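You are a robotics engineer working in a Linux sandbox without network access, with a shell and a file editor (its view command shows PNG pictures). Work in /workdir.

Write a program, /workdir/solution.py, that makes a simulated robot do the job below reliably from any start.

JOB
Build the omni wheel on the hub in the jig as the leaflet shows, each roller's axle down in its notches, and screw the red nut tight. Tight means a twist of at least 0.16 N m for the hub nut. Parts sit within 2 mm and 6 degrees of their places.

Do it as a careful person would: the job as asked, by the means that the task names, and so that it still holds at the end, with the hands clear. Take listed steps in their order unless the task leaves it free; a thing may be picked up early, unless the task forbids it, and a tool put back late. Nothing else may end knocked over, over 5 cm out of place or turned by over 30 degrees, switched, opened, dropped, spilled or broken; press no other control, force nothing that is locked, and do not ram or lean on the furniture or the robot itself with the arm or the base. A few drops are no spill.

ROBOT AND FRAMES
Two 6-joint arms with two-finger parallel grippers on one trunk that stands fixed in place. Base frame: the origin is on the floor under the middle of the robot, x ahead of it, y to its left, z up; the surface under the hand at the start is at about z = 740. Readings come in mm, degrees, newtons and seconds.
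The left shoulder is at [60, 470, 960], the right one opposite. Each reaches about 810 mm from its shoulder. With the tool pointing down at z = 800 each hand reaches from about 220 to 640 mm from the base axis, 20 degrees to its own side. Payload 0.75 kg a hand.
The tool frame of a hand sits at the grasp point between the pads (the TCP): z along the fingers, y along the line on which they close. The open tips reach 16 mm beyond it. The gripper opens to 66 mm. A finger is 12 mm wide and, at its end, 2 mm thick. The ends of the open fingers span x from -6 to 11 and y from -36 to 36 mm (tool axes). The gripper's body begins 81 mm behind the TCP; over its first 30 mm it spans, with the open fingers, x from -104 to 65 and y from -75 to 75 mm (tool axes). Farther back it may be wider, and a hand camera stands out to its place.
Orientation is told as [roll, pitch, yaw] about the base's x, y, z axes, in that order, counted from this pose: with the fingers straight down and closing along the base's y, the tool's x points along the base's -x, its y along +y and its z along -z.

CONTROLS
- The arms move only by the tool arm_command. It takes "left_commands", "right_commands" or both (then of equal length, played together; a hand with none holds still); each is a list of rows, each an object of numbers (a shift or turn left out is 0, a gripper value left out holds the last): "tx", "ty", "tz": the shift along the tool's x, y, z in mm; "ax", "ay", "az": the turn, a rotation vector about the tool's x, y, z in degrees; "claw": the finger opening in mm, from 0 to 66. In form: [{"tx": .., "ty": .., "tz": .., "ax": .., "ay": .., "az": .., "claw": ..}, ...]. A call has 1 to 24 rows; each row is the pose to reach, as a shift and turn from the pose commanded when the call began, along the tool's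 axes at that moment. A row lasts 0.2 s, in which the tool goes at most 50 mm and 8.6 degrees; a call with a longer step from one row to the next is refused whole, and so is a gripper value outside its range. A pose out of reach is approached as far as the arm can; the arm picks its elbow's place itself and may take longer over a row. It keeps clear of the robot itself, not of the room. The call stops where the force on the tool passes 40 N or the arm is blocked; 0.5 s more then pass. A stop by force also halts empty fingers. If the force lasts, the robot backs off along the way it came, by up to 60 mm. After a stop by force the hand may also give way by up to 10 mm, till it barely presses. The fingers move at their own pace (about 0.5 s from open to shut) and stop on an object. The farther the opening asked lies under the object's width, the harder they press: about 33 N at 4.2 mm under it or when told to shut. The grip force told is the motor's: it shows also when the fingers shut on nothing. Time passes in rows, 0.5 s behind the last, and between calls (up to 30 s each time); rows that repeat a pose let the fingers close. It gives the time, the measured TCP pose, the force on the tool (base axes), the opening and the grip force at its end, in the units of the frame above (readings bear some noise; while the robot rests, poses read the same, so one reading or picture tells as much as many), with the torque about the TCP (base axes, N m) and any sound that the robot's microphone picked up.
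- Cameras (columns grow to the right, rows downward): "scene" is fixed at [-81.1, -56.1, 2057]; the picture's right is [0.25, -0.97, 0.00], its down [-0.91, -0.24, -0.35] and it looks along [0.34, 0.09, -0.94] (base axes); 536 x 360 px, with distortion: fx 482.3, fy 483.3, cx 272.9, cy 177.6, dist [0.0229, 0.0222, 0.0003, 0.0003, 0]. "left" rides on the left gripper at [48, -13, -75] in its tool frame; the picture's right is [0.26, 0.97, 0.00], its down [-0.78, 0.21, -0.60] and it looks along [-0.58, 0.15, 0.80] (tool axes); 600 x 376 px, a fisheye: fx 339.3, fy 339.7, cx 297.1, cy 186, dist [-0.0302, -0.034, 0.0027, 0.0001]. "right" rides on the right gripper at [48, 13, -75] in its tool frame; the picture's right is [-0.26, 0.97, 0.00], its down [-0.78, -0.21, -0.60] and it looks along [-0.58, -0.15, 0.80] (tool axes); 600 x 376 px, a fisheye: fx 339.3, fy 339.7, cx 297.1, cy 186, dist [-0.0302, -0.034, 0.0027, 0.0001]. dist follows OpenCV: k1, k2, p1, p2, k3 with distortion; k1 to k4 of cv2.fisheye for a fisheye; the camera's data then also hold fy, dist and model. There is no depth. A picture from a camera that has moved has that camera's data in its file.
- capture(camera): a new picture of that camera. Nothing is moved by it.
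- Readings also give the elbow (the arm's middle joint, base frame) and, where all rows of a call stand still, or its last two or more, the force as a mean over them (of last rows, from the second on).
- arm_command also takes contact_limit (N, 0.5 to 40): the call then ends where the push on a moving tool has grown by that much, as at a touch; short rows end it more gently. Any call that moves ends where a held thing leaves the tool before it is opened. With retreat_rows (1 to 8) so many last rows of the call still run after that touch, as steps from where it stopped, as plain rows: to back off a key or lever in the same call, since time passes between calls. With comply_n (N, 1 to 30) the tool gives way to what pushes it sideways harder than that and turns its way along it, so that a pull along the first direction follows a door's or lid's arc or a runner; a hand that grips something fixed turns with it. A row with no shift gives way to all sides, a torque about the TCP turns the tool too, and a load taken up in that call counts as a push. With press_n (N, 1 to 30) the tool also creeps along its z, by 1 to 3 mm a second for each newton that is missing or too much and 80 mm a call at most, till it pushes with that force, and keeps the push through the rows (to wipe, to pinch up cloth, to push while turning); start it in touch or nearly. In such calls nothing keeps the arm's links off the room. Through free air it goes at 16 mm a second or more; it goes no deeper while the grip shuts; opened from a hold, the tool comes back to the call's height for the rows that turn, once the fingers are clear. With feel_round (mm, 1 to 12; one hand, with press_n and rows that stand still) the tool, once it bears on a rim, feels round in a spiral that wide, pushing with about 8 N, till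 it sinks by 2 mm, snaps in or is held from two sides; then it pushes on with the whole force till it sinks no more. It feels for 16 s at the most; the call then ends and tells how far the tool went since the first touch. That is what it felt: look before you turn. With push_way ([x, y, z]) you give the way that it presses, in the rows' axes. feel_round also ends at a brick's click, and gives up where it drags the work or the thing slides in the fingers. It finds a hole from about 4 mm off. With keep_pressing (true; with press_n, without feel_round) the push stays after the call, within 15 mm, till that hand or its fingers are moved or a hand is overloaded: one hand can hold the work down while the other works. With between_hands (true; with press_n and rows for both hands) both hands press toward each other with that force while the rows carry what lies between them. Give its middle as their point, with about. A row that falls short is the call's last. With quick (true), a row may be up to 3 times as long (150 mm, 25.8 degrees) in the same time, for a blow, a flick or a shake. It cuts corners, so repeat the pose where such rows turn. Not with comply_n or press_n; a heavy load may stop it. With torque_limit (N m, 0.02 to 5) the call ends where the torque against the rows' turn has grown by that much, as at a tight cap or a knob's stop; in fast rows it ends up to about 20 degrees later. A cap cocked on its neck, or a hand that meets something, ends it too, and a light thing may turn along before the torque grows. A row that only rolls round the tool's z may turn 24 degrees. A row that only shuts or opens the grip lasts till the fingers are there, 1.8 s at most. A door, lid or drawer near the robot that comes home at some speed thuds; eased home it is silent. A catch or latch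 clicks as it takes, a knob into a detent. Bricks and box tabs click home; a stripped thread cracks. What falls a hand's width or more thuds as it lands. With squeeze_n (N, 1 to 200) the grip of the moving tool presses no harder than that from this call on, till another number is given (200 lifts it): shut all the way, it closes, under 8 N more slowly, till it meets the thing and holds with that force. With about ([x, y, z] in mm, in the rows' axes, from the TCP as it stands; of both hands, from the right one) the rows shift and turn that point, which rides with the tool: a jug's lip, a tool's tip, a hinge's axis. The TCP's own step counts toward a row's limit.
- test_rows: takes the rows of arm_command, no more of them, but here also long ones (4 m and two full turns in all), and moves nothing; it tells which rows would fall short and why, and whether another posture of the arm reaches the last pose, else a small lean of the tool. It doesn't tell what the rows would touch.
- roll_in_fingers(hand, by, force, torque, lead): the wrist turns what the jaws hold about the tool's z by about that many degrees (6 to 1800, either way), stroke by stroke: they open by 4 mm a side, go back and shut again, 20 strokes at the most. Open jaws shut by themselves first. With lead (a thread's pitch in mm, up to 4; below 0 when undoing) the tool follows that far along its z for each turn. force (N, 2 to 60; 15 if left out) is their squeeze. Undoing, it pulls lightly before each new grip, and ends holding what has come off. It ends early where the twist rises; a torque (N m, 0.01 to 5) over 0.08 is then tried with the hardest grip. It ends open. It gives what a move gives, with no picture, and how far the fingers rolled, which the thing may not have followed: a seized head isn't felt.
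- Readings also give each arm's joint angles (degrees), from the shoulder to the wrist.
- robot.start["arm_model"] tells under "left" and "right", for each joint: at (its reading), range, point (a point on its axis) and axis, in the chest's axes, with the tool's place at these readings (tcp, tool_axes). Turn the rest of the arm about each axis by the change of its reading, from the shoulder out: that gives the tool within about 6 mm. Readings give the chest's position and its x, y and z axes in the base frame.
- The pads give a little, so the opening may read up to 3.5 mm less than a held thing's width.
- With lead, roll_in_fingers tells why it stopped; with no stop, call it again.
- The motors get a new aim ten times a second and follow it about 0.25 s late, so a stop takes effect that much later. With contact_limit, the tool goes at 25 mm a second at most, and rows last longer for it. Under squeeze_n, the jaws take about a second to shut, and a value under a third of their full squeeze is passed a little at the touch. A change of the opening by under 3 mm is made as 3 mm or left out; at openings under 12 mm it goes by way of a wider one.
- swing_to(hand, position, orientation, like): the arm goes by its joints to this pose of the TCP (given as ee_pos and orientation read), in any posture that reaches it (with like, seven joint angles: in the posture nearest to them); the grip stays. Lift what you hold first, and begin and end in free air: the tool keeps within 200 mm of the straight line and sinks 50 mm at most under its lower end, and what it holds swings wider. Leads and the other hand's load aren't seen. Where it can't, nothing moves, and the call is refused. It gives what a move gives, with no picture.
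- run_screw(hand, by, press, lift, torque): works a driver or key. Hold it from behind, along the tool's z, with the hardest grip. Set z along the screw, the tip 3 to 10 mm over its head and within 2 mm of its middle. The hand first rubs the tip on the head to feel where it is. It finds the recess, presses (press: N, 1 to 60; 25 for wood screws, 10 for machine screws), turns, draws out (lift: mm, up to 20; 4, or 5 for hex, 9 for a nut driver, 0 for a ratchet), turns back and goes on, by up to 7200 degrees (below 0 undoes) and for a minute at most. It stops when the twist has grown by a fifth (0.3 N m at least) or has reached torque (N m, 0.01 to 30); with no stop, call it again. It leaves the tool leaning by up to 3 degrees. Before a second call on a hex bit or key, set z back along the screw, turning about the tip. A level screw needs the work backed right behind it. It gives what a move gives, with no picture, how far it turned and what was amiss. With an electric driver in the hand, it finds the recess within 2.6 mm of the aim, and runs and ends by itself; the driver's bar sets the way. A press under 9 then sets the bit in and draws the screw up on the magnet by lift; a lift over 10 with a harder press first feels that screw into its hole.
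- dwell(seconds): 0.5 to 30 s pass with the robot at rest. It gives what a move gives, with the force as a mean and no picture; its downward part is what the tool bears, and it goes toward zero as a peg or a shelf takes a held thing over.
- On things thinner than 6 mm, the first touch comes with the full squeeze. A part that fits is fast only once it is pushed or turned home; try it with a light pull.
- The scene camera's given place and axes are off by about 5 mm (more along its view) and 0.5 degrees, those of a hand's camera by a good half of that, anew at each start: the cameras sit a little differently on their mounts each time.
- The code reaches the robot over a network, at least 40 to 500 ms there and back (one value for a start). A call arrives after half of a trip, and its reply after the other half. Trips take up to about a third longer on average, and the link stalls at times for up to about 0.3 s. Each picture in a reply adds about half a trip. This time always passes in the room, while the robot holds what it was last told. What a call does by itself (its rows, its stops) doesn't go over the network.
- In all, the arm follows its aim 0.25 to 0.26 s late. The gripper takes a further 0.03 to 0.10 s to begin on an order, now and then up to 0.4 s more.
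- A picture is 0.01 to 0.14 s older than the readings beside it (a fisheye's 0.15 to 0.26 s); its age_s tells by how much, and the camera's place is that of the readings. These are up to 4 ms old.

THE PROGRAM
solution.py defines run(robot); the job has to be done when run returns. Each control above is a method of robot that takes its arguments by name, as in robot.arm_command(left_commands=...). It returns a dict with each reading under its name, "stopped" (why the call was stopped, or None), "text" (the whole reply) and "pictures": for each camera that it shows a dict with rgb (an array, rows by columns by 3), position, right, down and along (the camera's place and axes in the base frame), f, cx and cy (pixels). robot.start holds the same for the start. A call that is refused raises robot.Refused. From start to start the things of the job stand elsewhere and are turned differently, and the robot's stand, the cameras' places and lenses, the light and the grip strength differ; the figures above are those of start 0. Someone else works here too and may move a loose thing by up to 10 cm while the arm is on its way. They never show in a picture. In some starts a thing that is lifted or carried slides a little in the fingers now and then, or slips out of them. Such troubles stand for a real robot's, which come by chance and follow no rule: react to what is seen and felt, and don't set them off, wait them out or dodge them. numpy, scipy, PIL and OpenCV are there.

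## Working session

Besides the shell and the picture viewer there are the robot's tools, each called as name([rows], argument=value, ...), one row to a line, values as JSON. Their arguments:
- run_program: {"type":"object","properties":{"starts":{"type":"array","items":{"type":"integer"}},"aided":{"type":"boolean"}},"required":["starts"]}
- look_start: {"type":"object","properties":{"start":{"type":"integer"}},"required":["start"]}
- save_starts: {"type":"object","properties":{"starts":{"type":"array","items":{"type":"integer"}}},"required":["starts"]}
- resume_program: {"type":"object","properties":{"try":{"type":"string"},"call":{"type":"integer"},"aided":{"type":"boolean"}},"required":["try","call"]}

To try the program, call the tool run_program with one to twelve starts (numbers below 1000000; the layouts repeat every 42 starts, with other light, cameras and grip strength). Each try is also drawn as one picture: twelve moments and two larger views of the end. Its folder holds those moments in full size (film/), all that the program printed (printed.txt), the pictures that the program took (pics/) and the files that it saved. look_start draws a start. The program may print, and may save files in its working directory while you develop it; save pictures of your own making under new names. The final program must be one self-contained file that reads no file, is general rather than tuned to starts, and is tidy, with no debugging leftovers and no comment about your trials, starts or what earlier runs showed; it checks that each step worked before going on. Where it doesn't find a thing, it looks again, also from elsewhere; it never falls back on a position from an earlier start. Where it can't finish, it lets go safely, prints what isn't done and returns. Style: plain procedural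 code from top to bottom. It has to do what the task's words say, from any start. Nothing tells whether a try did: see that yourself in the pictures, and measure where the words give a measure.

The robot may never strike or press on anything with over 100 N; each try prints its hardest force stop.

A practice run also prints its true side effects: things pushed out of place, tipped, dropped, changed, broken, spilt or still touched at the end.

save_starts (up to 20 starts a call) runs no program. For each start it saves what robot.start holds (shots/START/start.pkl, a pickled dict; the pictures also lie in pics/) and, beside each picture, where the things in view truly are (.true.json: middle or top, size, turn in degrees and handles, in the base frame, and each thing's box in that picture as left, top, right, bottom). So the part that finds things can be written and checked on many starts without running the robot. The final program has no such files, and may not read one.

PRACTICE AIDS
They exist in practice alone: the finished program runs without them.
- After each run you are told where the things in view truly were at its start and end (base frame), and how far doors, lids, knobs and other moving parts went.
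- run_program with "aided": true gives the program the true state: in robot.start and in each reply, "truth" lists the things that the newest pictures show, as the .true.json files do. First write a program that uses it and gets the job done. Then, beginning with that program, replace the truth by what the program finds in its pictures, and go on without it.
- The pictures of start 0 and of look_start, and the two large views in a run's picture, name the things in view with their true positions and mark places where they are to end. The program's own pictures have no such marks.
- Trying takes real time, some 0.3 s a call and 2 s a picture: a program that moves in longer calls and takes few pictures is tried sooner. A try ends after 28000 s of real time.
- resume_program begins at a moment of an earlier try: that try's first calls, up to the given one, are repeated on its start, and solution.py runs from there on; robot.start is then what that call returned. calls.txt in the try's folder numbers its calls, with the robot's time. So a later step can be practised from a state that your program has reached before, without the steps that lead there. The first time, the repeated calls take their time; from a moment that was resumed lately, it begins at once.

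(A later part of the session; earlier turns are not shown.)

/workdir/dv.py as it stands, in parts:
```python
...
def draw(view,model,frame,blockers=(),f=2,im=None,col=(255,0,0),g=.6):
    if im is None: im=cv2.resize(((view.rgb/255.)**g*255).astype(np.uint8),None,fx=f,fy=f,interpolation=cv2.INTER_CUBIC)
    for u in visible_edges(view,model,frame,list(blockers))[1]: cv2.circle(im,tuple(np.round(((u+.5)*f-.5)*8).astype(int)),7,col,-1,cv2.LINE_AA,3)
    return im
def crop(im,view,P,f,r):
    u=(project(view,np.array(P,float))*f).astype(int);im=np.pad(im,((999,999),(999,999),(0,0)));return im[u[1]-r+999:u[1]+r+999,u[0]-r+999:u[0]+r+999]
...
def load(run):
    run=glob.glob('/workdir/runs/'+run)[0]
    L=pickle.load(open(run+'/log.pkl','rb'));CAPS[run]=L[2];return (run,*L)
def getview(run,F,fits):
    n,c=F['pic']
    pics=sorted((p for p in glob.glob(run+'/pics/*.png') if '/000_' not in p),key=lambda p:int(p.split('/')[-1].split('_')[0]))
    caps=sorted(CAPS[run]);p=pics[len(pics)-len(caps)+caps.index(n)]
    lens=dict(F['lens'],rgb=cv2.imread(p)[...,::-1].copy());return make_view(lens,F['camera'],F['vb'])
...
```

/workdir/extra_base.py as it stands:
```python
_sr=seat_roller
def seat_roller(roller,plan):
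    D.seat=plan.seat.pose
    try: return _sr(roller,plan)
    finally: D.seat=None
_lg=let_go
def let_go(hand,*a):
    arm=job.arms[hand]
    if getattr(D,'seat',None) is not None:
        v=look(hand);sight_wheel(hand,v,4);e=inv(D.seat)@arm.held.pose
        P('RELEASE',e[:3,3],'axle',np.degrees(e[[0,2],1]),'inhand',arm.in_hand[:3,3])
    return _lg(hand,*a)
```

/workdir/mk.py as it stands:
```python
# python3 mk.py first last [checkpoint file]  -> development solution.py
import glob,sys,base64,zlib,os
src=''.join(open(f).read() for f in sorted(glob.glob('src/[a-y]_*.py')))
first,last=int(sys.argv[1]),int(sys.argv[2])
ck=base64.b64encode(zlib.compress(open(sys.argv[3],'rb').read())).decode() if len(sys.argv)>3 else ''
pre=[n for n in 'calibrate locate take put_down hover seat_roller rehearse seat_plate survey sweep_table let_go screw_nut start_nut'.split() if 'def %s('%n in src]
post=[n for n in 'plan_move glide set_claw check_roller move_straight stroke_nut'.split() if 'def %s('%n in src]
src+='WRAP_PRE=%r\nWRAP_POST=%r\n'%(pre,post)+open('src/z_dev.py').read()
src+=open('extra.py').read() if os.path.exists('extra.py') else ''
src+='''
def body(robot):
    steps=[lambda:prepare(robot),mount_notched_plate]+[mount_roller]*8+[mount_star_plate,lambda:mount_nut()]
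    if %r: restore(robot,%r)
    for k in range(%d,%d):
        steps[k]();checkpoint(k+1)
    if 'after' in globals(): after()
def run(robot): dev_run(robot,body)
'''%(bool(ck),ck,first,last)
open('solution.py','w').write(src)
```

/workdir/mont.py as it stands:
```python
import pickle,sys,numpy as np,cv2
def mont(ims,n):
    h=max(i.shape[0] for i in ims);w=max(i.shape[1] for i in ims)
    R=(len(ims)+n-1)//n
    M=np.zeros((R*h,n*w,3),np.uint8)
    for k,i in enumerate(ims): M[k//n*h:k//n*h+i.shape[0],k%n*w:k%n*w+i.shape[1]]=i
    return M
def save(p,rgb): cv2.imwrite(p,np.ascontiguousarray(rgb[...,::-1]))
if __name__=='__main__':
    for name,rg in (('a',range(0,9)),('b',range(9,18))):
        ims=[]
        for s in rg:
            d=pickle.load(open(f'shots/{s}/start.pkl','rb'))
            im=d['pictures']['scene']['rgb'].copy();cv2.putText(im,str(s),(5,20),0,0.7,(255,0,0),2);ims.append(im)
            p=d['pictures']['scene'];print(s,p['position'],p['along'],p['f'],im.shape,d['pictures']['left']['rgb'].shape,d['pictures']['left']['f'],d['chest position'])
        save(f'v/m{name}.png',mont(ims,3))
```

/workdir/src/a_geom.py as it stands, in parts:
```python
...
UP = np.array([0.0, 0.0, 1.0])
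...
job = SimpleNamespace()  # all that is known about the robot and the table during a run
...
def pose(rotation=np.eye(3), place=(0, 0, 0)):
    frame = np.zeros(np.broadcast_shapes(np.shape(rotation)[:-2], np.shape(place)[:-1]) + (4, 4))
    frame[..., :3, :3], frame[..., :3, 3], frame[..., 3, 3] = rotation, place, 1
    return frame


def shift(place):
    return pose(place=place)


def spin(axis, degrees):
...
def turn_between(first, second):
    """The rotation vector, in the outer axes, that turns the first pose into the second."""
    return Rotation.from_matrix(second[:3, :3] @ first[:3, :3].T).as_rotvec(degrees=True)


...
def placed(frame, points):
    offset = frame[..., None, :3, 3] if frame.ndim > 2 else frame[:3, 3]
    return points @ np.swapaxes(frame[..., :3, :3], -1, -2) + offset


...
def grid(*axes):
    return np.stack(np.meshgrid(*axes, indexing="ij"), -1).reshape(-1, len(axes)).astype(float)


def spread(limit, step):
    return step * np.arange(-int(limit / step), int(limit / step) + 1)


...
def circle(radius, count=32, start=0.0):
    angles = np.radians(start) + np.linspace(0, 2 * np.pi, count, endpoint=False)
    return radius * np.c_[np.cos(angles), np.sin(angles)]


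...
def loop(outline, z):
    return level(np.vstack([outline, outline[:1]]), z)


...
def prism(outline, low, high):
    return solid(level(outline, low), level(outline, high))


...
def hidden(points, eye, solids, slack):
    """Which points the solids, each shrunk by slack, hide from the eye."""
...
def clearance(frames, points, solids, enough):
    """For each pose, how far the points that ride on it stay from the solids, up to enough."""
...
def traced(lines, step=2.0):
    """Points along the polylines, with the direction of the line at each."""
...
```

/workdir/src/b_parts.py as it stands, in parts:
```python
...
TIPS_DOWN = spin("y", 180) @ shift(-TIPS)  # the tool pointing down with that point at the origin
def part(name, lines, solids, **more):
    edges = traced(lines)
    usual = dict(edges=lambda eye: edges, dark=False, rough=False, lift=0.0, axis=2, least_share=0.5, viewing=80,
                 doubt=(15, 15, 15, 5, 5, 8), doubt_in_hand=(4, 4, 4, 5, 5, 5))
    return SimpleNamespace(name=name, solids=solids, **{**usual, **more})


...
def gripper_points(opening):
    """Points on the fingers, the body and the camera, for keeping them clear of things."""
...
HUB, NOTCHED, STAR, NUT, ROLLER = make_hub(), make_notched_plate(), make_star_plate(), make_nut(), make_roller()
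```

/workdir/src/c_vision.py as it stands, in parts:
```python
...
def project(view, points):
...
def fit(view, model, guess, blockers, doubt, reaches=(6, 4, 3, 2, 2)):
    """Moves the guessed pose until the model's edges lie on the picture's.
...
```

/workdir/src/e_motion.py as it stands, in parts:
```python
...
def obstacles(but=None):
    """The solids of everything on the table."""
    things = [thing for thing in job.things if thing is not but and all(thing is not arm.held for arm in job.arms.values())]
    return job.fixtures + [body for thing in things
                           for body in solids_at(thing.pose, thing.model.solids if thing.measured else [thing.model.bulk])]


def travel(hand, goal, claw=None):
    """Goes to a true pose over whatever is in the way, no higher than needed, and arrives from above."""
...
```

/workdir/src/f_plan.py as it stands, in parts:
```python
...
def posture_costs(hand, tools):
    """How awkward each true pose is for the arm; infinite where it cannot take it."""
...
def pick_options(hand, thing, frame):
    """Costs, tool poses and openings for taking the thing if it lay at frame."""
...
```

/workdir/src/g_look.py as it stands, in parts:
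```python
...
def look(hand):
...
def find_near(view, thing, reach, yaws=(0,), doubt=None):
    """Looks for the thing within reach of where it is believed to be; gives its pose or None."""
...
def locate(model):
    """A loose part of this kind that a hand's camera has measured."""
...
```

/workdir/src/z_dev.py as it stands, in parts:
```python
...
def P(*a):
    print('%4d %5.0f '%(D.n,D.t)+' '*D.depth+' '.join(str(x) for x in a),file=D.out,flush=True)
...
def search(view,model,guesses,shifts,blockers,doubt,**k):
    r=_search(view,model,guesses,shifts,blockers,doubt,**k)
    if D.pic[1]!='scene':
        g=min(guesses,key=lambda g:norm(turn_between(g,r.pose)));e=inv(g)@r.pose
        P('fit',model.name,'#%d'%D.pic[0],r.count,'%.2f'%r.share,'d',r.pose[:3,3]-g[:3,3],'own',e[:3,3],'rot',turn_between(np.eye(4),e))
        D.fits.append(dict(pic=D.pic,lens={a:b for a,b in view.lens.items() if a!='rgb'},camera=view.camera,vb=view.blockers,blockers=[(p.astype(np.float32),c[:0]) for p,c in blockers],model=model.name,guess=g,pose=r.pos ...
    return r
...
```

```bash
cd /workdir && cat runs/016_start0/log.txt | cut -c1-230
```

```text
 556     0 locate nut
 557   740  travel right <[282.3 -64.4 804.9] y-120.0 t5.0> err [ 1.7  1.6 -0.9] [-0.1 -0.  -0.1] j [59. 42. 84.  5. 48. -2.] True
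 558   740  fit nut #558 63 0.59 d [-2.5 -2.7 -0.9] own [-2.5 -2.7 -0.9] rot [-0.  -1.2 -0. ]
 558   740 -> nut[283. -61. 740.]
 558   740 take nut[283. -61. 740.] plan(left 0.0 g9 None)
 561   750  travel right <[ 177.3 -589.8 1007. ] y136.4 t3.9> err [0.8 1.2 1.5] [ 0.1 -0.2  0.3] j [-45. -25. 120.   0.  85.  -0.] True
 564   761  travel left <[285.2 -61.2 814.4] y170.0 t1.2> err [-1.7  1.2 -2.4] [ 0.4  0.3 -0.3] j [-68.  69.  32.   3.  80. -58.] True
 565   761  fit nut #565 71 0.68 d [ 2.8 -0.8  0.7] own [ 2.9 -0.3  0.6] rot [ 1.  -3.9  0. ]
 566   763  travel left <[285.  -62.3 789.4] y170.0 t5.2> err [ 1.6 -0.9  2.1] [-0.2 -0.   0.1] j [-69.  70.  35.   7.  75. -60.] True
 567   763  fit nut #567 58 0.56 d [-3.3 -0.   4. ] own [-2.9 -0.5  4.3] rot [ 1.2 -2.2  0. ]
 568   764   nudge [-2.7  0.4 -6.4] got [-2.4  1.3 -7.6] F 3.1 off 
 569   765   nudge [-0.8 -0.3 -6.2] got [-1.3 -0.9 -5.8] F 3.8 off 
 570   766   nudge [ 0.5  0.3 -6. ] got [-0.3  0.1 -6.1] F 3.2 off 
 571   768   nudge [ 0.7  0.2 -2.5] got [-0.4  1.6 -5.7] F 3.8 off 
 571   768  glide left [ 3.3  0.  15.3] [282.4 -61.6 744. ] [ 0.1  0.  -1. ] 6 -> 2.9
 572   769   nudge [ 0.9 -0.3 -2.5] got [ 0.2 -0.9 -1.7] F 2.9 off 
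 573   770   nudge [ 0.6 -0.1 -0.8] got [ 0.9  1.  -1.6] F 3.5 off 
 573   770  glide left [ 3.3  0.  15.3] [282.4 -61.6 744. ] [ 0.1  0.  -1. ] 0.3 -> -0.5
 574   772  set_claw left 0 -> None
 575   774  move_straight left [ 0.  0. 25.] -> True
 576   774  fit nut #576 50 0.52 d [-0.2 -0.8 -1.5] own [-0.2 -0.9 -1.4] rot [ 0.2 -2.7  0. ]
 576   774 -> True
 576   774 hover left <[436.2  33.8 821.3] y-100.8 t5.3> 24
 578   781  travel left <[436.2  33.8 857.3] y-100.8 t5.3> err [ 1.  -1.   0.9] [-0.2 -0.1 -0.2] j [ -48.   62.   37.   -2.   77. -127.] True
 579   781  fit star plate #579 209 0.86 d [-0.2 -0.8  2.5] own [0.2 0.9 2.5] rot [0.3 0.5 1.8]
 579   781  fit nut #579 50 0.53 d [-0.   0.4 -0.1] own [ 0.4  0.1 -0.1] rot [ 0.8 -1.3 -0. ]
 580   783  travel left <[436.1  33.9 845.2] y-100.9 t6.7> err [-0.1  0.5 -5.1] [ 0.3  0.3 -0.1] j [ -48.   61.   42.   -2.   72. -128.] True
 581   783  fit star plate #581 214 0.88 d [-0.1  0.  -0.1] own [ 0.1 -0.  -0.1] rot [ 0.  -0.  -0.2]
 581   783  fit nut #581 54 0.57 d [ 0.1  1.  -1. ] own [ 1.   0.1 -1. ] rot [ 0.1 -2.7  0. ]
 582   786  travel left <[436.1  33.9 846. ] y-100.9 t9.4> err [ 0.1 -1.3 -2.2] [-0.  -0.1 -0. ] j [ -48.   59.   46.   -4.   68. -127.] True
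 583   786  fit star plate #583 260 0.93 d [-0.3 -0.1  0.1] own [0.3 0.1 0.1] rot [ 0.1 -0.  -0.1]
 583   786  fit nut #583 54 0.57 d [ 0.1  1.  -1.2] own [ 1.   0.1 -1.2] rot [-0.9 -2.5 -0. ]
 584   788  travel left <[436.5  33.7 847.1] y-100.8 t11.8> err [ 0.7 -0.1  2.8] [-0.  -0.1 -0. ] j [ -47.   58.   47.   -7.   67. -125.] True
 585   788  fit star plate #585 246 0.90 d [-0.4  0.3 -0.7] own [ 0.4 -0.3 -0.7] rot [-0.1 -0.1  0. ]
 585   788  fit nut #585 55 0.61 d [-0.2  1.6 -1.4] own [ 1.6  0.6 -1.4] rot [ 1.1 -4.9 -0. ]
 586   790  travel left <[436.7  34.1 848.1] y-101.1 t16.7> err [ 0.6 -0.4 -1.9] [ 0.2 -0.1  0. ] j [ -46.   55.   53.  -11.   61. -121.] True
 587   790  fit star plate #587 262 0.91 d [-0.3 -0.1 -0.5] own [ 0.3  0.1 -0.5] rot [ 0.  -0.  -0.2]
 587   790  fit nut #587 42 0.51 d [-0.   0.5 -0.5] own [ 0.5  0.1 -0.5] rot [ 0.5 -1.9 -0. ]
 587   790 -> <[436.6  29.  801.8] y79.2 t0.0>
 587   790 [[  0.2  -1.   -0.  436.6]
 [  1.    0.2  -0.   29. ]
 [  0.   -0.    1.  801.8]
 [  0.    0.    0.    1. ]]
 588   792  nudge [-0.3 -0.2 -3.5] got [ 0.8 -0.6 -0.5] F 2.9 off [-1.3  0.2 21.4]
 589   793  nudge [-0.8  0.2 -3.5] got [ 0.   0.5 -3.1] F 3.7 off [-1.4 -0.2 18.3]
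 590   794  nudge [-0.8 -0.1 -1.3] got [-0.1 -0.1 -0.9] F 3.9 off [-1.3 -0.1 17.4]
 590   794 glide left [-2.2  0.2 23.2] [436.6  29.  801.8] [-0. -0. -1.] 17 -> 17.4
 591   794 fit star plate #591 263 0.91 d [-0.4 -0.1  0.3] own [0.4 0.2 0.3] rot [ 0.1 -0.  -0. ]
 591   794 fit nut #591 46 0.55 d [-0.1  0.1 -0.1] own [ 0.1  0.2 -0.1] rot [ 0.6 -0.4  0. ]
 591   794 off [-0.9 -0.3 17.1]
 592   794 TRUTH over ([440.0, 30.0, 830.0], 12.0, 21, [816.0, 844.0])
 593   796  nudge [-0.3 -0.1 -1.5] got [ 0.8 -0.1 -1. ] F 3.9 off [-1.7 -0.3 16.1]
 594   797  nudge [-0.5 -0.1 -1.5] got [-0.9 -0.4 -0.7] F 3.7 off [-0.8  0.1 15.4]
 595   798  nudge [-0.2  0.  -1.5] got [-0.7 -0.6 -1.4] F 3.4 off [-0.1  0.7 14. ]
 596   800  nudge [-0.   0.2 -1.5] got [ 0.  -0.2 -1.4] F 6.3 off [-0.1  1.  12.6]
 597   800  nudge [-0.   0.3 -1.5] got [ 0.2 -0.2 -0.3] F 6.4 off [-0.3  1.2 12.3]
 598   802  nudge [-0.1  0.4 -1.5] got [-0.1 -0.5 -0.6] F 6.4 off [-0.3  1.8 11.7]
 599   802  nudge [-0.1  0.5 -1.5] got [ 0.2 -0.1 -0.7] F 7.2 off [-0.5  1.9 11. ]
 600   804  nudge [-0.1  0.5 -1.5] got [-0.6 -0.2 -1.5] F 6.4 off [0.1 2.2 9.5]
 601   805  nudge [ 0.1  0.6 -1.5] got [-0.1  0.1 -0.5] F 8.3 off [0.2 2.1 9. ]
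 602   806  nudge [ 0.1  0.6 -1.5] got [ 0.2 -0.1 -0.6] F 8.8 off [-0.   2.3  8.5]
 603   807  nudge [ 0.   0.6 -1.5] got [-0.2 -0.4 -1.2] F 8.7 off [0.1 2.7 7.3]
 604   808  nudge [ 0.1  0.7 -1.5] got [ 0.6  2.2 -2.9] F 6.1 off [-0.4  0.5  4.4]
 605   809  nudge [-0.1  0.2 -1.5] got [ 0.   0.2 -0.5] F 7.2 off [-0.4  0.3  3.9]
 606   810  nudge [-0.1  0.1 -1.5] got [ 0.3 -0.1  0.1] F 7.9 off [-0.7  0.4  4. ]
 607   811  nudge [0.  0.  7.8] got [-0.7  0.9 -0.4] F 3.7 off [ 0.1 -0.6  3.6]
 607   811 glide left [-2.3  0.4 23.2] [436.6  29.  801.8] [-0. -0. -1.] 0 -> 3.6
 608   811 fit star plate #608 233 0.81 d [-0.4  0.7  0.6] own [ 0.4 -0.7  0.6] rot [ 0.9  1.  -0.3]
 608   811 fit nut #608 62 0.70 d [-0.   0.7  5.8] own [1.  0.3 5.7] rot [-1.3 -0.8 -0. ]
 608   811 off [ 0.1 -0.6  8.8]
 609   811 TRUTH down ([439.0, 31.0, 821.0], 14.0, 2, [813.0, 829.0])
 609   811 === checkpoint 20
 610   814 [-9.3, 8.0, 0.6] [-0.19, -0.3, 0.12] [44.0, 50.8, 0.0, 54.9, 15.0, 70.4, 90.1] [-33.1, -377.9, 1237.1]
left joints allow a turn about the tool's z of: [260.0, -80.0]
chest position: [-0.1, -0.1, 959.9]
chest axes: [[1.0, 0.0, -0.0001], [0.0, 1.0, 0.0001], [0.0001, -0.0001, 1.0]]
 611   814 fit star plate #611 210 0.82 d [0.1 1.5 0.3] own [-0.1 -1.5  0.3] rot [1.1 0.5 0.1]
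 611   814 fit nut #611 67 0.74 d [ 0.1 -0.  -0.4] own [ 0.  -0.1 -0.4] rot [-1.2 -0.6 -0. ]
 611   814 off [-0.2 -0.9  8.5]
 612   814 TRUTH 0 ([438.0, 33.0, 822.0], -16.0, 3, [813.0, 830.0])
 613   817 [-13.9, 11.5, 0.3] [-0.19, -0.2, 0.14] [44.3, 60.8, 0.0, 35.2, 13.2, 87.8, 64.3] 
 614   817 fit star plate #614 222 0.84 d [ 0.9  0.2 -0.1] own [-0.9 -0.2 -0.1] rot [0.1 0.2 0.3]
 614   817 fit nut #614 63 0.70 d [ 0.2 -0.2  0.2] own [ 0.1 -0.2  0.2] rot [-1. -1.  0.]
 614   817 off [-0.6 -0.4  8.6]
 615   817 TRUTH 1 ([438.0, 33.0, 822.0], -46.0, 3, [813.0, 830.0])
 616   819 !! arm_command None []
 617   820 [11.2, -11.8, 5.4] [0.1, 0.22, 0.01] [45.2, 68.0, 0.0, 20.7, 10.8, 97.7, 48.8] 
 618   820 fit star plate #618 256 0.86 d [ 0.5 -0.3  0.5] own [-0.5  0.2  0.5] rot [-0.   0.3  0.3]
 618   820 fit nut #618 68 0.74 d [ 0.5 -0.2  0.8] own [ 0.5 -0.3  0.7] rot [-0.3  0.5  0. ]
 618   820 off [-0.7  0.4  8.6]
 619   820 TRUTH 2 ([437.0, 33.0, 822.0], -65.0, 3, [813.0, 830.0])
 620   823 !! arm_command None []
 621   824 [13.8, -14.9, 5.8] [0.12, 0.15, 0.0] [45.5, 67.6, 0.0, 21.6, 10.2, 97.2, 43.7] 
 622   824 fit star plate #622 246 0.93 d [ 0.  -0.3 -0. ] own [-0.   0.3 -0. ] rot [-0.  -0.1 -0. ]
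 622   824 fit nut #622 55 0.60 d [1.1 0.2 0.9] own [1.2 0.2 0.8] rot [ 1.2 -0.4  0. ]
 622   824 off [-1.   0.3  8.2]
 623   824 TRUTH 3 ([437.0, 33.0, 822.0], -71.0, 3, [813.0, 830.0])
 624   826 !! arm_command None []
 625   827 [13.4, -14.1, 2.9] [0.08, 0.22, -0.02] [46.1, 68.5, 0.0, 20.5, 9.0, 98.3, 35.9] 
 626   827 fit star plate #626 219 0.94 d [ 0.3 -0.2  0.1] own [-0.3  0.2  0.1] rot [-0.   0.2  0. ]
 626   827 fit nut #626 27 0.31 d [-0.4  0.   1.1] own [-0.3 -0.1  1.2] rot [0.6 0.1 0. ]
 626   827 fit nut #626 68 0.69 d [ 2.8 -0.4  4.1] own [3.3 0.  3.7] rot [0.5 2.7 0. ]
 626   827 off [-0.4  0.3  8.4]
 627   827 TRUTH 4 ([437.0, 33.0, 822.0], -79.0, 3, [813.0, 830.0])
 628   830 !! arm_command None []
 629   831 [12.0, -13.6, 4.3] [0.27, 0.15, -0.05] [46.9, 68.8, 0.0, 20.8, 7.5, 98.7, 27.5] 
 630   831 fit star plate #630 211 0.90 d [ 0.7 -0.7 -0.7] own [-0.7  0.7 -0.7] rot [-0.7 -1.3  0.1]
 630   831 fit nut #630 28 0.31 d [ 1.3 -0.6 -0.1] own [ 1.4 -0.1 -0.2] rot [-0.6  1.1 -0. ]
 630   831 fit nut #630 70 0.72 d [ 6.3 -1.8  3.7] own [6.9 0.4 3.1] rot [1.9 1.  0. ]
 630   831 off [-1.3  0.3  7.7]
 631   831 TRUTH 5 ([439.0, 32.0, 821.0], -89.0, 2, [813.0, 829.0])
 632   833 !! arm_command None []
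 633   834 [13.2, -14.2, 6.5] [0.18, 0.21, 0.02] [47.3, 68.7, 0.0, 20.9, 6.1, 99.2, 16.5] 
 634   834 fit star plate #634 249 0.90 d [0.2 0.4 0.3] own [-0.2 -0.4  0.3] rot [ 0.4  0.8 -0.1]
 634   834 fit nut #634 63 0.64 d [ 0.8 -0.2 -0.3] own [ 0.8  0.3 -0.3] rot [ 0.9 -0.3 -0. ]
 634   834 off [-0.9  0.7  7.7]
 635   834 TRUTH 6 ([438.0, 33.0, 821.0], -98.0, 3, [813.0, 830.0])
 636   837 !! arm_command None []
 637   838 [13.7, -15.2, 6.2] [0.15, 0.21, -0.01] [48.0, 68.3, 0.0, 21.7, 3.8, 99.4, 5.7] 
 638   838 fit star plate #638 253 0.87 d [ 0.  -0.1  0.2] own [-0.   0.1  0.2] rot [ 0.   0.2 -0.3]
 638   838 fit nut #638 72 0.70 d [ 1.9 -0.9 -0.2] own [ 2.   0.7 -0.4] rot [0.6 0.4 0. ]
 638   838 off [-0.9  0.9  7.5]
 639   838 TRUTH 7 ([438.0, 33.0, 821.0], -102.0, 3, [813.0, 830.0])
 639   838 === checkpoint 21
 639   838 === checkpoint 12
```

View /workdir/runs/016_start0/film.png

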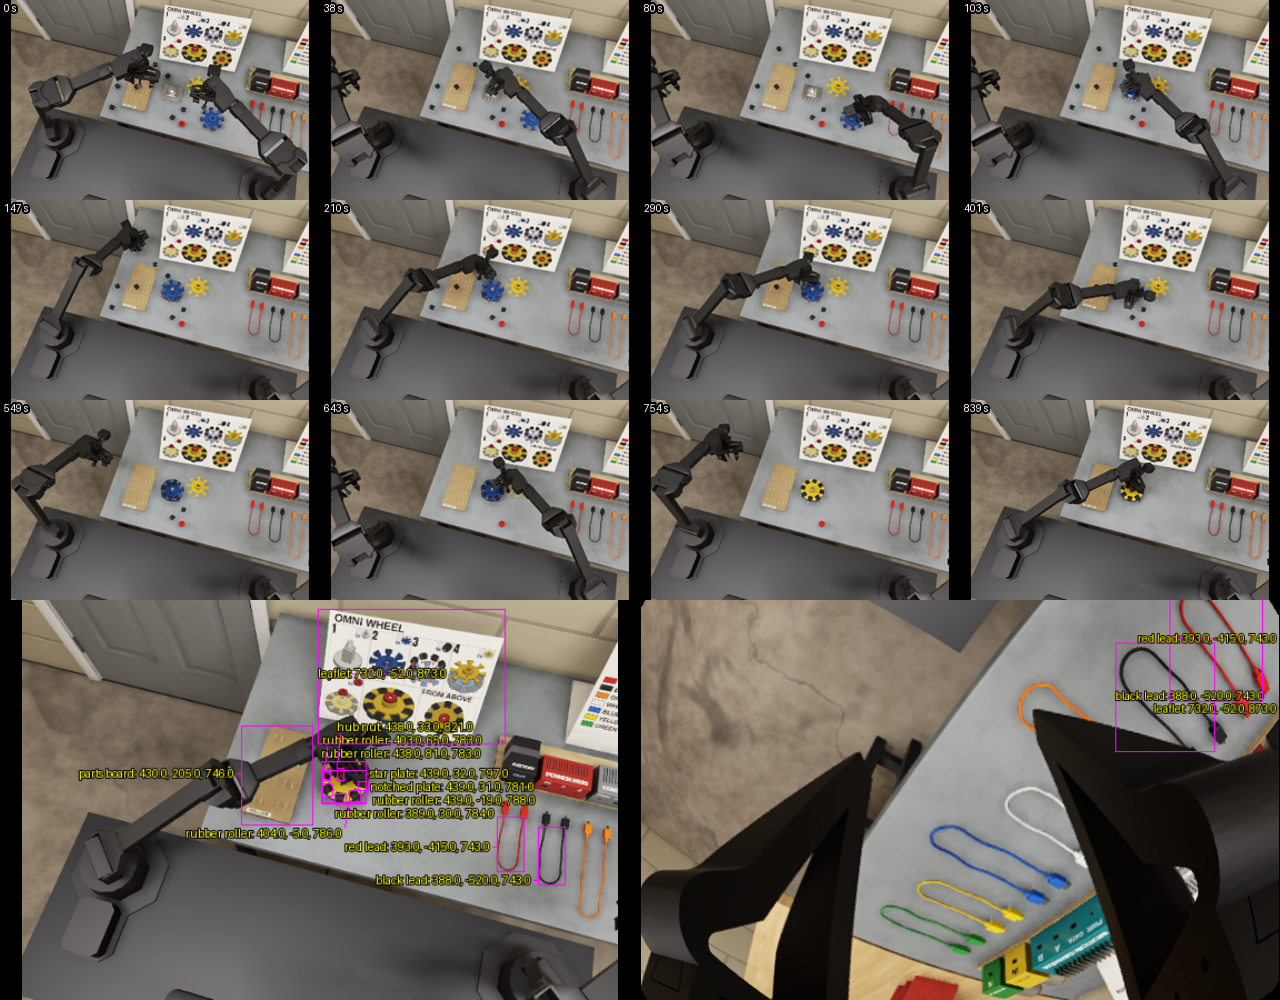

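```bash
cd /workdir && python3 - <<'E'
from dv import *
run,fits,_,_=load('016*')
ims=[]
for k in (558,565,567,576,579,585,591,608,611):
    F=[F for F in fits if F['pic'][0]==k and F['model']=='nut'][-1];v=getview(run,F,fits)
    im=cv2.resize(((v.rgb/255.)**.7*255).astype(np.uint8),None,fx=3,fy=3,interpolation=cv2.INTER_CUBIC)
    if k in (558,567,576,591): ims.append(crop(im.copy(),v,F['pose'][:3,3]+7*UP,3,190).copy())
    ims.append(crop(draw(v,NUT,F['pose'],F['blockers'],3,im,col=(0,255,0)),v,F['pose'][:3,3]+7*UP,3,190).copy())
save('v/a.png',mont(ims[:12],4))
E
```

```text
(no output)
```

View /workdir/v/a.png

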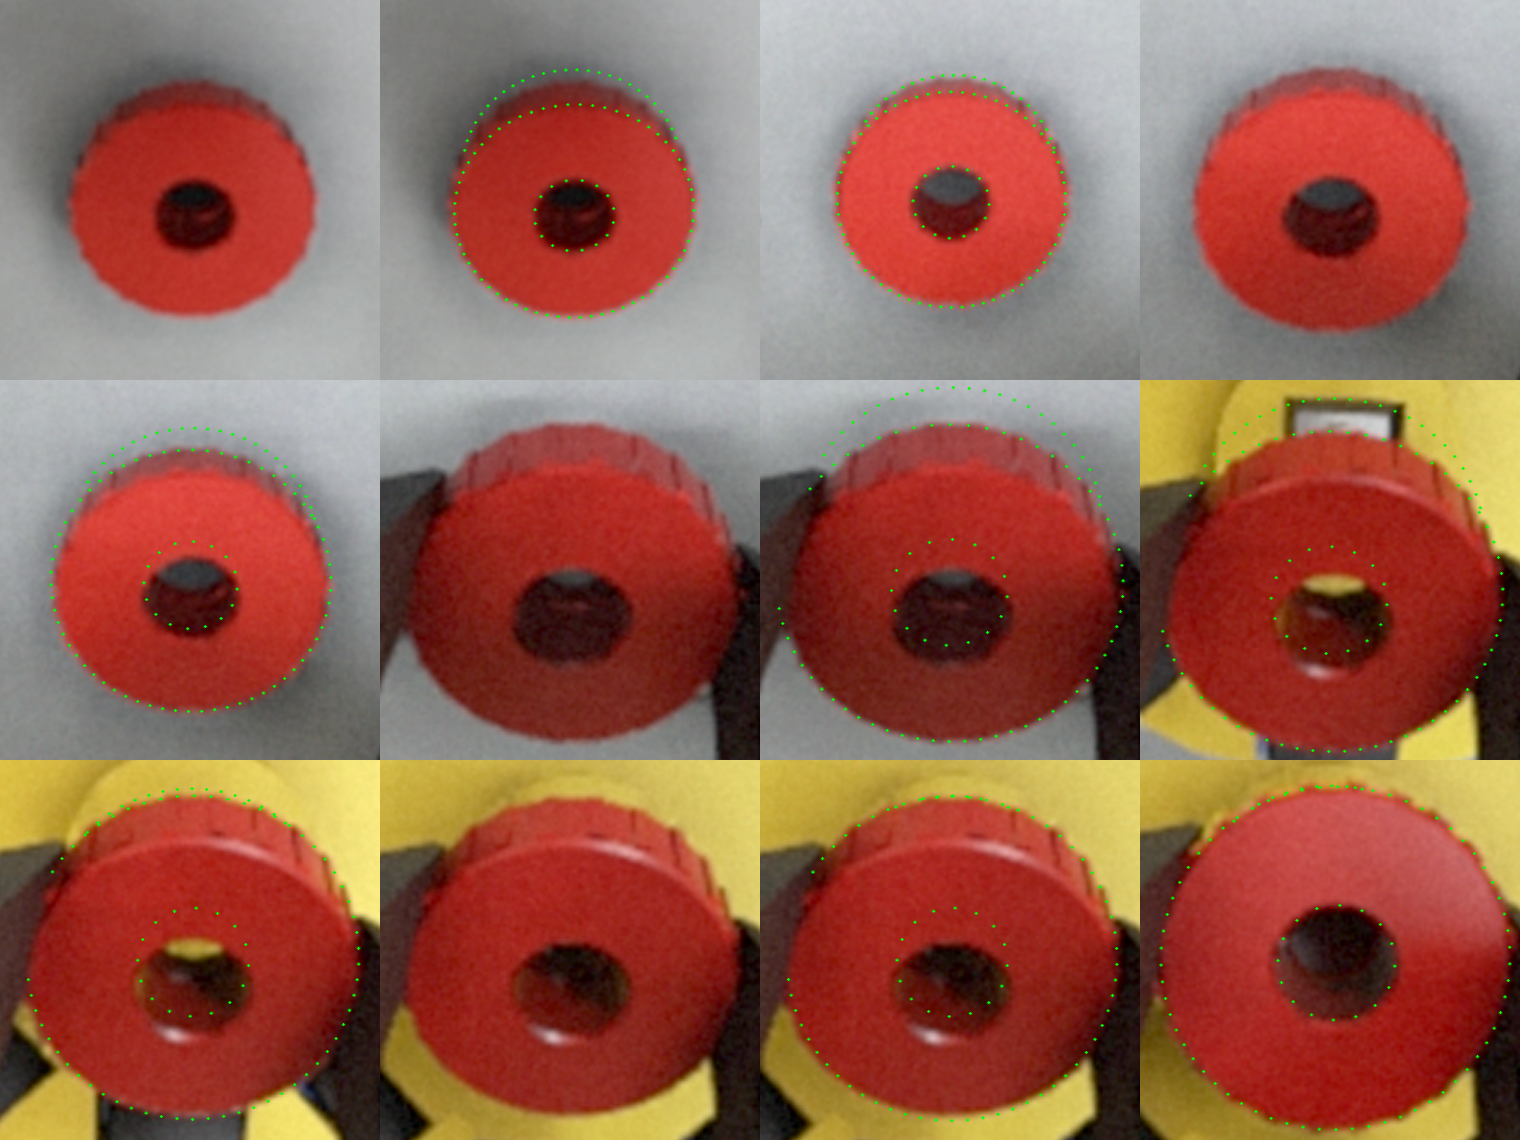

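```bash
cd /workdir && cp extra_base.py extra.py && cat >> extra.py <<'E'
def mount_nut():
    nut=locate(NUT);hand='right';arm=job.arms[hand]
    c=nut.pose[:3,3]
    for lean,yaw in ((0,-120),(15,-120),(-15,-120),(-30,-120),(-40,-120)):
        tool=shift(c+7*UP)@spin('z',yaw+180)@spin('y',lean)@TIPS_DOWN@shift((3,0,-45))
        P(lean,posture_costs(hand,tool[None]),clearance(tool[None],gripper_points(50),obstacles(),30))
        if np.isfinite(posture_costs(hand,tool[None])[0]) and clearance(tool[None],gripper_points(50),obstacles(),30)[0]>8:
            travel(hand,tool,50);v=look(hand);find_near(v,nut,6)
    picks=pick_options(hand,nut,nut.pose);g=9
    nut.pose=shift(c)
    # side view of the nut on the table, camera low
    for yaw in (-150,-120,-90):
      for lean in (35,45,55):
        tool=shift(c+7*UP)@spin('z',yaw+180)@spin('y',lean)@TIPS_DOWN@shift((-10,0,-70))
        cam=(tool@arm.mount)[:3,3];el=np.degrees(np.arctan2(cam[2]-c[2],norm((cam-c)[:2])))
        ok=np.isfinite(posture_costs(hand,tool[None])[0]),clearance(tool[None],gripper_points(50),obstacles(),30)[0]
        P(yaw,lean,el,ok)
        if ok[0] and ok[1]>12 and el<30:
            travel(hand,tool,50);v=look(hand);find_near(v,nut,6)
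E
python3 mk.py 11 12 runs/015_start0/ck11.pkl
```

```text
(no output)
```

resume_program(try="015_start0", call=556, aided=true)

```text
start 0: the program ran to its end; ended at 749 s after 8 calls; force stops 0; side effects: none; picture: runs/017_start0/film.png
truly, at the start (base frame, mm): notched plate middle [354.0, -203.0, 747.0], turned -7.0 degrees; star plate middle [511.0, -94.0, 748.0], turned 75.0 degrees; rubber roller middle [399.0, 320.0, 752.0], turned -122.0 degrees; rubber roller middle [576.0, 162.0, 752.0], turned 13.0 degrees; rubber roller middle [362.0, -50.0, 752.0], turned 2.0 degrees; rubber roller middle [278.0, 309.0, 752.0], turned -11.0 degrees; rubber roller middle [307.0, -5.0, 752.0], turned 162.0 degrees; rubber roller middle [418.0, 219.0, 761.0], turned 142.0 degrees; rubber roller middle [527.0, 77.0, 752.0], turned 63.0 degrees; rubber roller middle [647.0, 276.0, 752.0], turned -48.0 degrees; hub nut middle [287.0, -59.0, 747.0], turned -79.0 degrees; wheel hub middle [440.0, 30.0, 782.0], turned -90.0 degrees; parts board middle [430.0, 205.0, 746.0], turned -90.0 degrees; red lead middle [393.0, -415.0, 743.0]; red plug middle [486.0, -391.0, 746.0], turned -90.0 degrees; red plug middle [486.0, -439.0, 746.0], turned -90.0 degrees
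truly, at the end (base frame, mm): notched plate middle [440.0, 30.0, 779.0], turned -89.0 degrees; star plate middle [440.0, 30.0, 795.0], turned 91.0 degrees; rubber roller middle [390.0, 29.0, 784.0], turned -179.0 degrees; rubber roller middle [474.0, 67.0, 784.0], turned 47.0 degrees; rubber roller middle [476.0, -4.0, 784.0], turned -43.0 degrees; rubber roller middle [438.0, 80.0, 784.0], turned 91.0 degrees; rubber roller middle [440.0, -20.0, 784.0], turned 92.0 degrees; rubber roller middle [405.0, -6.0, 784.0], turned 47.0 degrees; rubber roller middle [489.0, 31.0, 784.0], turned 1.0 degrees; rubber roller middle [403.0, 64.0, 784.0], turned 136.0 degrees; hub nut middle [287.0, -59.0, 747.0], turned -79.0 degrees; wheel hub middle [440.0, 30.0, 782.0], turned -90.0 degrees; parts board middle [430.0, 205.0, 746.0], turned -90.0 degrees; red lead middle [393.0, -415.0, 743.0]; red plug middle [486.0, -391.0, 746.0], turned -90.0 degrees; red plug middle [486.0, -439.0, 746.0], turned -90.0 degrees
ck 12 call 564 t 748
```

```bash
cd /workdir && cat runs/017_start0/log.txt | cut -c1-200; python3 - <<'E'
from dv import *
run,fits,_,_=load('017*')
ims=[]
for F in fits:
    if F['model']!='nut': continue
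    v=getview(run,F,fits)
    im=cv2.resize(((v.rgb/255.)**.7*255).astype(np.uint8),None,fx=4,fy=4,interpolation=cv2.INTER_CUBIC)
    ims.append(crop(im,v,F['pose'][:3,3]+7*UP,4,200).copy())
# leaflet view
im=cv2.imread(sorted(glob.glob('runs/015_start0/pics/*left.png'))[6])
save('v/a.png',mont(ims[:12],4))
E
```

```text
 556     0 locate nut
 557   740  travel right <[282.3 -64.4 804.9] y-120.0 t5.0> err [ 1.5  2.1 -1.4] [-0.1 -0.1 -0.3] j [59. 42. 84.  5. 48. -2.] True
 558   740  fit nut #558 58 0.55 d [-1.7 -1.6 -2.9] own [-1.7 -1.6 -2.9] rot [ 1.8 -1.2 -0. ]
 558   740 -> nut[284. -60. 740.]
 558   740 0 [0.] [30.]
 559   742 travel right <[284.5 -59.4 807.3] y-120.0 t0.0> err [-0.1 -0.6 -0.3] [-0.1  0.2  0.1] j [59. 45. 78.  5. 56. -2.] True
 560   742 fit nut #560 72 0.68 d [-1.1  0.1  1.3] own [-1.   0.2  1.3] rot [ 1.2 -1.9 -0. ]
 560   742 15 [0.6] [30.]
 561   745 travel right <[292.3 -45.9 805.2] y-120.0 t15.0> err [-1.1 -1.4 -1.3] [-0.3  0.3  0. ] j [59. 58. 56.  4. 81. -1.] True
 562   745 fit nut #562 76 0.95 d [-3.5  0.8  3.8] own [-3.5  0.9  3.9] rot [-0.5 -0.2  0. ]
 562   745 -15 [0.8] [30.]
 563   748 travel right <[276.7 -72.9 805.3] y-120.0 t15.0> err [3.5 2.9 2.1] [ 0.2 -0.2 -0.2] j [59. 37. 96.  6. 31. -4.] True
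 564   748 fit nut #564 80 0.73 d [ 0.  -4.2  3.3] own [ 0.1 -4.1  3.4] rot [-3.   1.3 -0. ]
 564   748 -30 [inf] [27.9]
 564   748 -40 [inf] [24.8]
 564   748 -150 35 68.10064252431944 (np.False_, np.float64(10.114763519251312))
 564   748 -150 45 58.65959061592651 (np.False_, np.float64(-5.289378836834885))
 564   748 -150 55 49.10207022789636 (np.False_, np.float64(-5.0250409743730415))
 564   748 -120 35 68.10064252431944 (np.False_, np.float64(23.607602720760326))
 564   748 -120 45 58.6595906159265 (np.False_, np.float64(1.0110092294776223))
 564   748 -120 55 49.10207022789636 (np.False_, np.float64(-2.70077342991965))
 564   748 -90 35 68.10064252431944 (np.False_, np.float64(30.0))
 564   748 -90 45 58.65959061592651 (np.False_, np.float64(30.0))
 564   748 -90 55 49.10207022789636 (np.False_, np.float64(-2.70077342991965))
 564   748 === checkpoint 12
```

View /workdir/v/a.png

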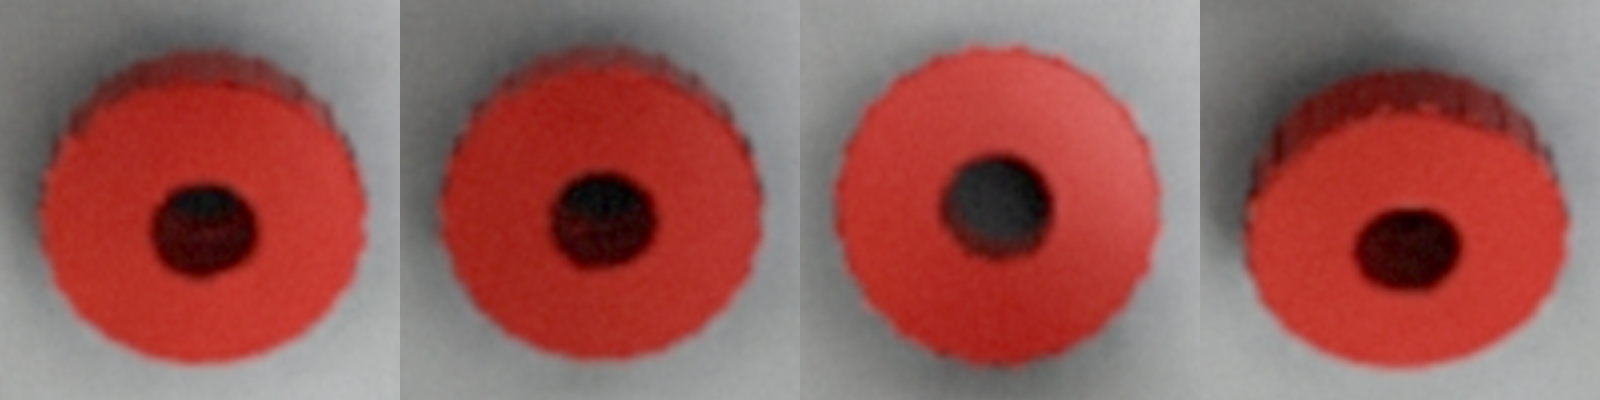

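```bash
cd /workdir && python3 - <<'E'
from dv import *
C={'015_start0':(284,-60),'015_start4':(340,-94),'015_start8':(467,109),'015_start19':(373,-335)}
out=[]
for r,c in C.items():
    run,fits,_,_=load(r);seen=set();P=np.r_[c,747.]
    for F in fits:
        if F['pic'] in seen: continue
        seen.add(F['pic']);d=F['camera'][:3,3]-P;el=np.degrees(np.arctan2(d[2],norm(d[:2])))
        v=SimpleNamespace(lens=F['lens'],camera=F['camera']);u=project(v,P)
        if 30<u[0]<570 and 30<u[1]<346 and placed(inv(F['camera']),P)[2]>0 and not hidden(P[None],F['camera'][:3,3],F['vb'],-5)[0] and norm(d)<260: out.append((el,norm(d),run,F,P))
out.sort(key=lambda x:x[0]);ims=[]
for el,d,run,F,P in out[:8]:
    print(el,d,run,F['pic']);v=getview(run,F,None)
    im=cv2.resize(((v.rgb/255.)**.7*255).astype(np.uint8),None,fx=4,fy=4,interpolation=cv2.INTER_CUBIC)
    ims.append(crop(im,v,P,4,170).copy())
save('v/a.png',mont(ims,4))
E
```

```text
23.527815236850746 246.4638456344569 /workdir/runs/015_start0 (44, 'right')
24.718483534834096 258.148035310405 /workdir/runs/015_start0 (34, 'right')
28.32419792670259 252.14699739454096 /workdir/runs/015_start0 (107, 'left')
42.5617814503188 232.31863741054298 /workdir/runs/015_start0 (25, 'right')
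46.40106578478217 199.28024897079268 /workdir/runs/015_start19 (32, 'right')
46.98111379623259 256.5895165434473 /workdir/runs/015_start8 (15, 'right')
48.516821101685 227.68443253673072 /workdir/runs/015_start8 (17, 'right')
48.84708813368092 139.02636034264185 /workdir/runs/015_start0 (450, 'right')
```

View /workdir/v/a.png

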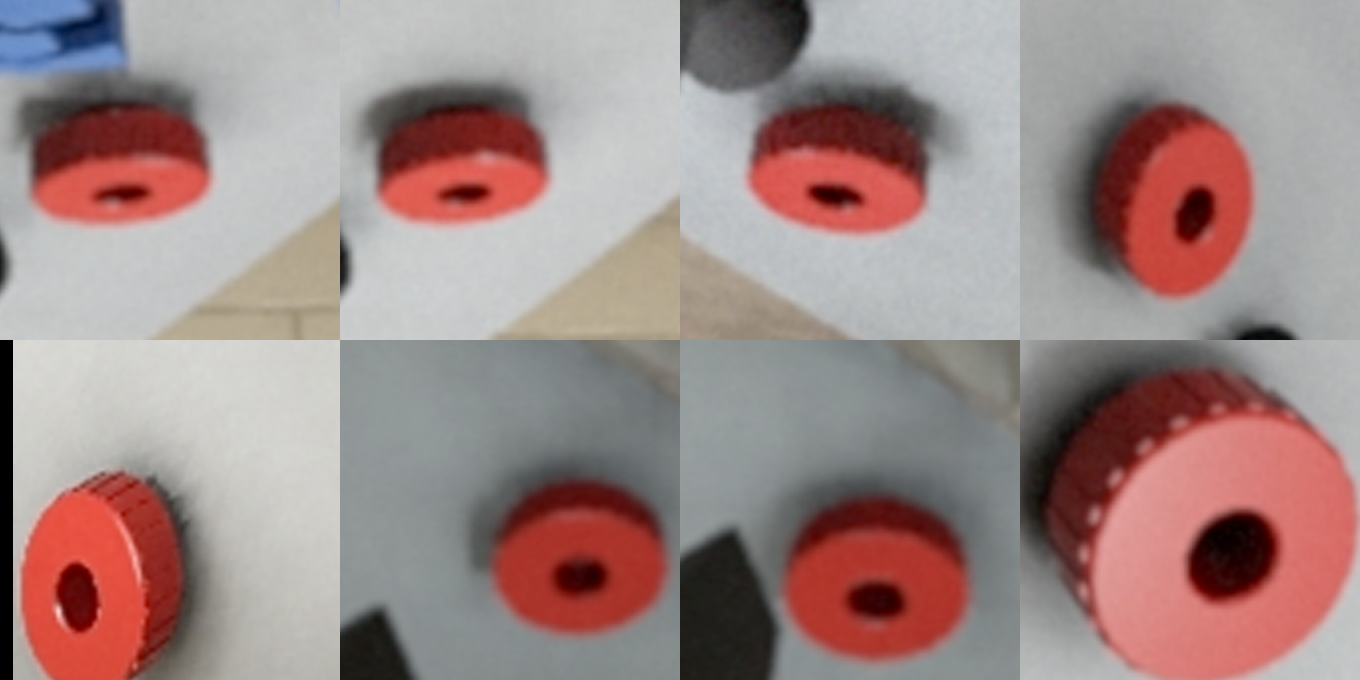

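```bash
cd /workdir && python3 - <<'E'
from dv import *
V=[]
for r,ks in (('016*',(558,565,567,576,579,581,583,585,591)),('017*',(558,560,562,564))):
    run,fits,_,_=load(r)
    for k in ks:
        F=[F for F in fits if F['pic'][0]==k and F['model']=='nut'][-1];V.append((getview(run,F,fits),F,k))
def model(R,z0,h,low=None):
    L=[loop(circle(R),15),loop(circle(R),z0),loop(circle(h,16),15)]
    m=part('nut',[],[prism(circle(R+.1,24),z0,15)]) if 0 else SimpleNamespace(solids=[prism(circle(R+.1,24),z0,15)],dark=False)
    e=traced(L,1.2);m.edges=lambda eye:e;return m
G={}
for v,F,k in V:
    g=pose(np.eye(3),F['guess'][:3,3])
    r=search(v,model(15.8,5,5.1),[F['guess'],g],grid(spread(8,1),spread(8,1),spread(8,4)),F['blockers'],(15,15,15,8,8,.01));G[id(F)]=r.pose
    print(k,r.share,r.count,r.pose[:3,3],turn_between(np.eye(4),pose(Rotation.align_vectors([r.pose[:3,2]],[UP])[0].as_matrix())))
for z0 in (4,4.5,5,5.5,6,6.5):
    print(z0,[(h,round(np.mean([fit(v,model(15.8,z0,h),G[id(F)],F['blockers'],(15,15,15,8,8,.01)).share for v,F,k in V]),3)) for h in (4.7,4.9,5.1,5.3)])
E
```

```text
558 0.757396449704142 128 [283.42 -60.66 738.85] [ 0.15 -0.8   0.  ]
565 0.8323353293413174 139 [285.34 -61.55 741.26] [-0.12 -3.04  0.  ]
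567 0.7559523809523809 127 [284.97 -61.55 739.96] [-0.48 -2.32  0.  ]
576 0.6923076923076923 108 [285.99 -58.99 755.83] [-0.21 -2.42  0.  ]
579 0.7597402597402597 117 [437.12  29.88 833.06] [-11.15  -0.52   0.  ]
581 0.7207792207792207 111 [436.02  31.31 817.8 ] [-9.53 -4.43  0.  ]
583 0.6444444444444445 87 [436.37  31.65 820.29] [ 9.83 -2.18  0.  ]
585 0.6666666666666666 90 [437.04  31.33 826.81] [ 7.51 -1.4   0.  ]
591 0.5846153846153846 76 [437.21  29.53 818.37] [2.59 0.66 0.  ]
558 0.7633136094674556 129 [282.92 -60.67 739.03] [0.47 1.55 0.  ]
560 0.8273809523809523 139 [282.48 -60.37 742.2 ] [ 0.81 -1.21  0.  ]
562 0.9225352112676056 131 [280.87 -59.33 743.19] [-0.88 -1.28  0.  ]
564 0.7630057803468208 132 [285.67 -62.36 741.  ] [-0.35  0.06  0.  ]
4 [(4.7, np.float64(0.649)), (4.9, np.float64(0.676)), (5.1, np.float64(0.724)), (5.3, np.float64(0.74))]
4.5 [(4.7, np.float64(0.653)), (4.9, np.float64(0.68)), (5.1, np.float64(0.726)), (5.3, np.float64(0.752))]
5 [(4.7, np.float64(0.657)), (4.9, np.float64(0.691)), (5.1, np.float64(0.738)), (5.3, np.float64(0.756))]
5.5 [(4.7, np.float64(0.654)), (4.9, np.float64(0.687)), (5.1, np.float64(0.744)), (5.3, np.float64(0.762))]
6 [(4.7, np.float64(0.656)), (4.9, np.float64(0.688)), (5.1, np.float64(0.739)), (5.3, np.float64(0.769))]
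6.5 [(4.7, np.float64(0.658)), (4.9, np.float64(0.688)), (5.1, np.float64(0.742)), (5.3, np.float64(0.782))]
```

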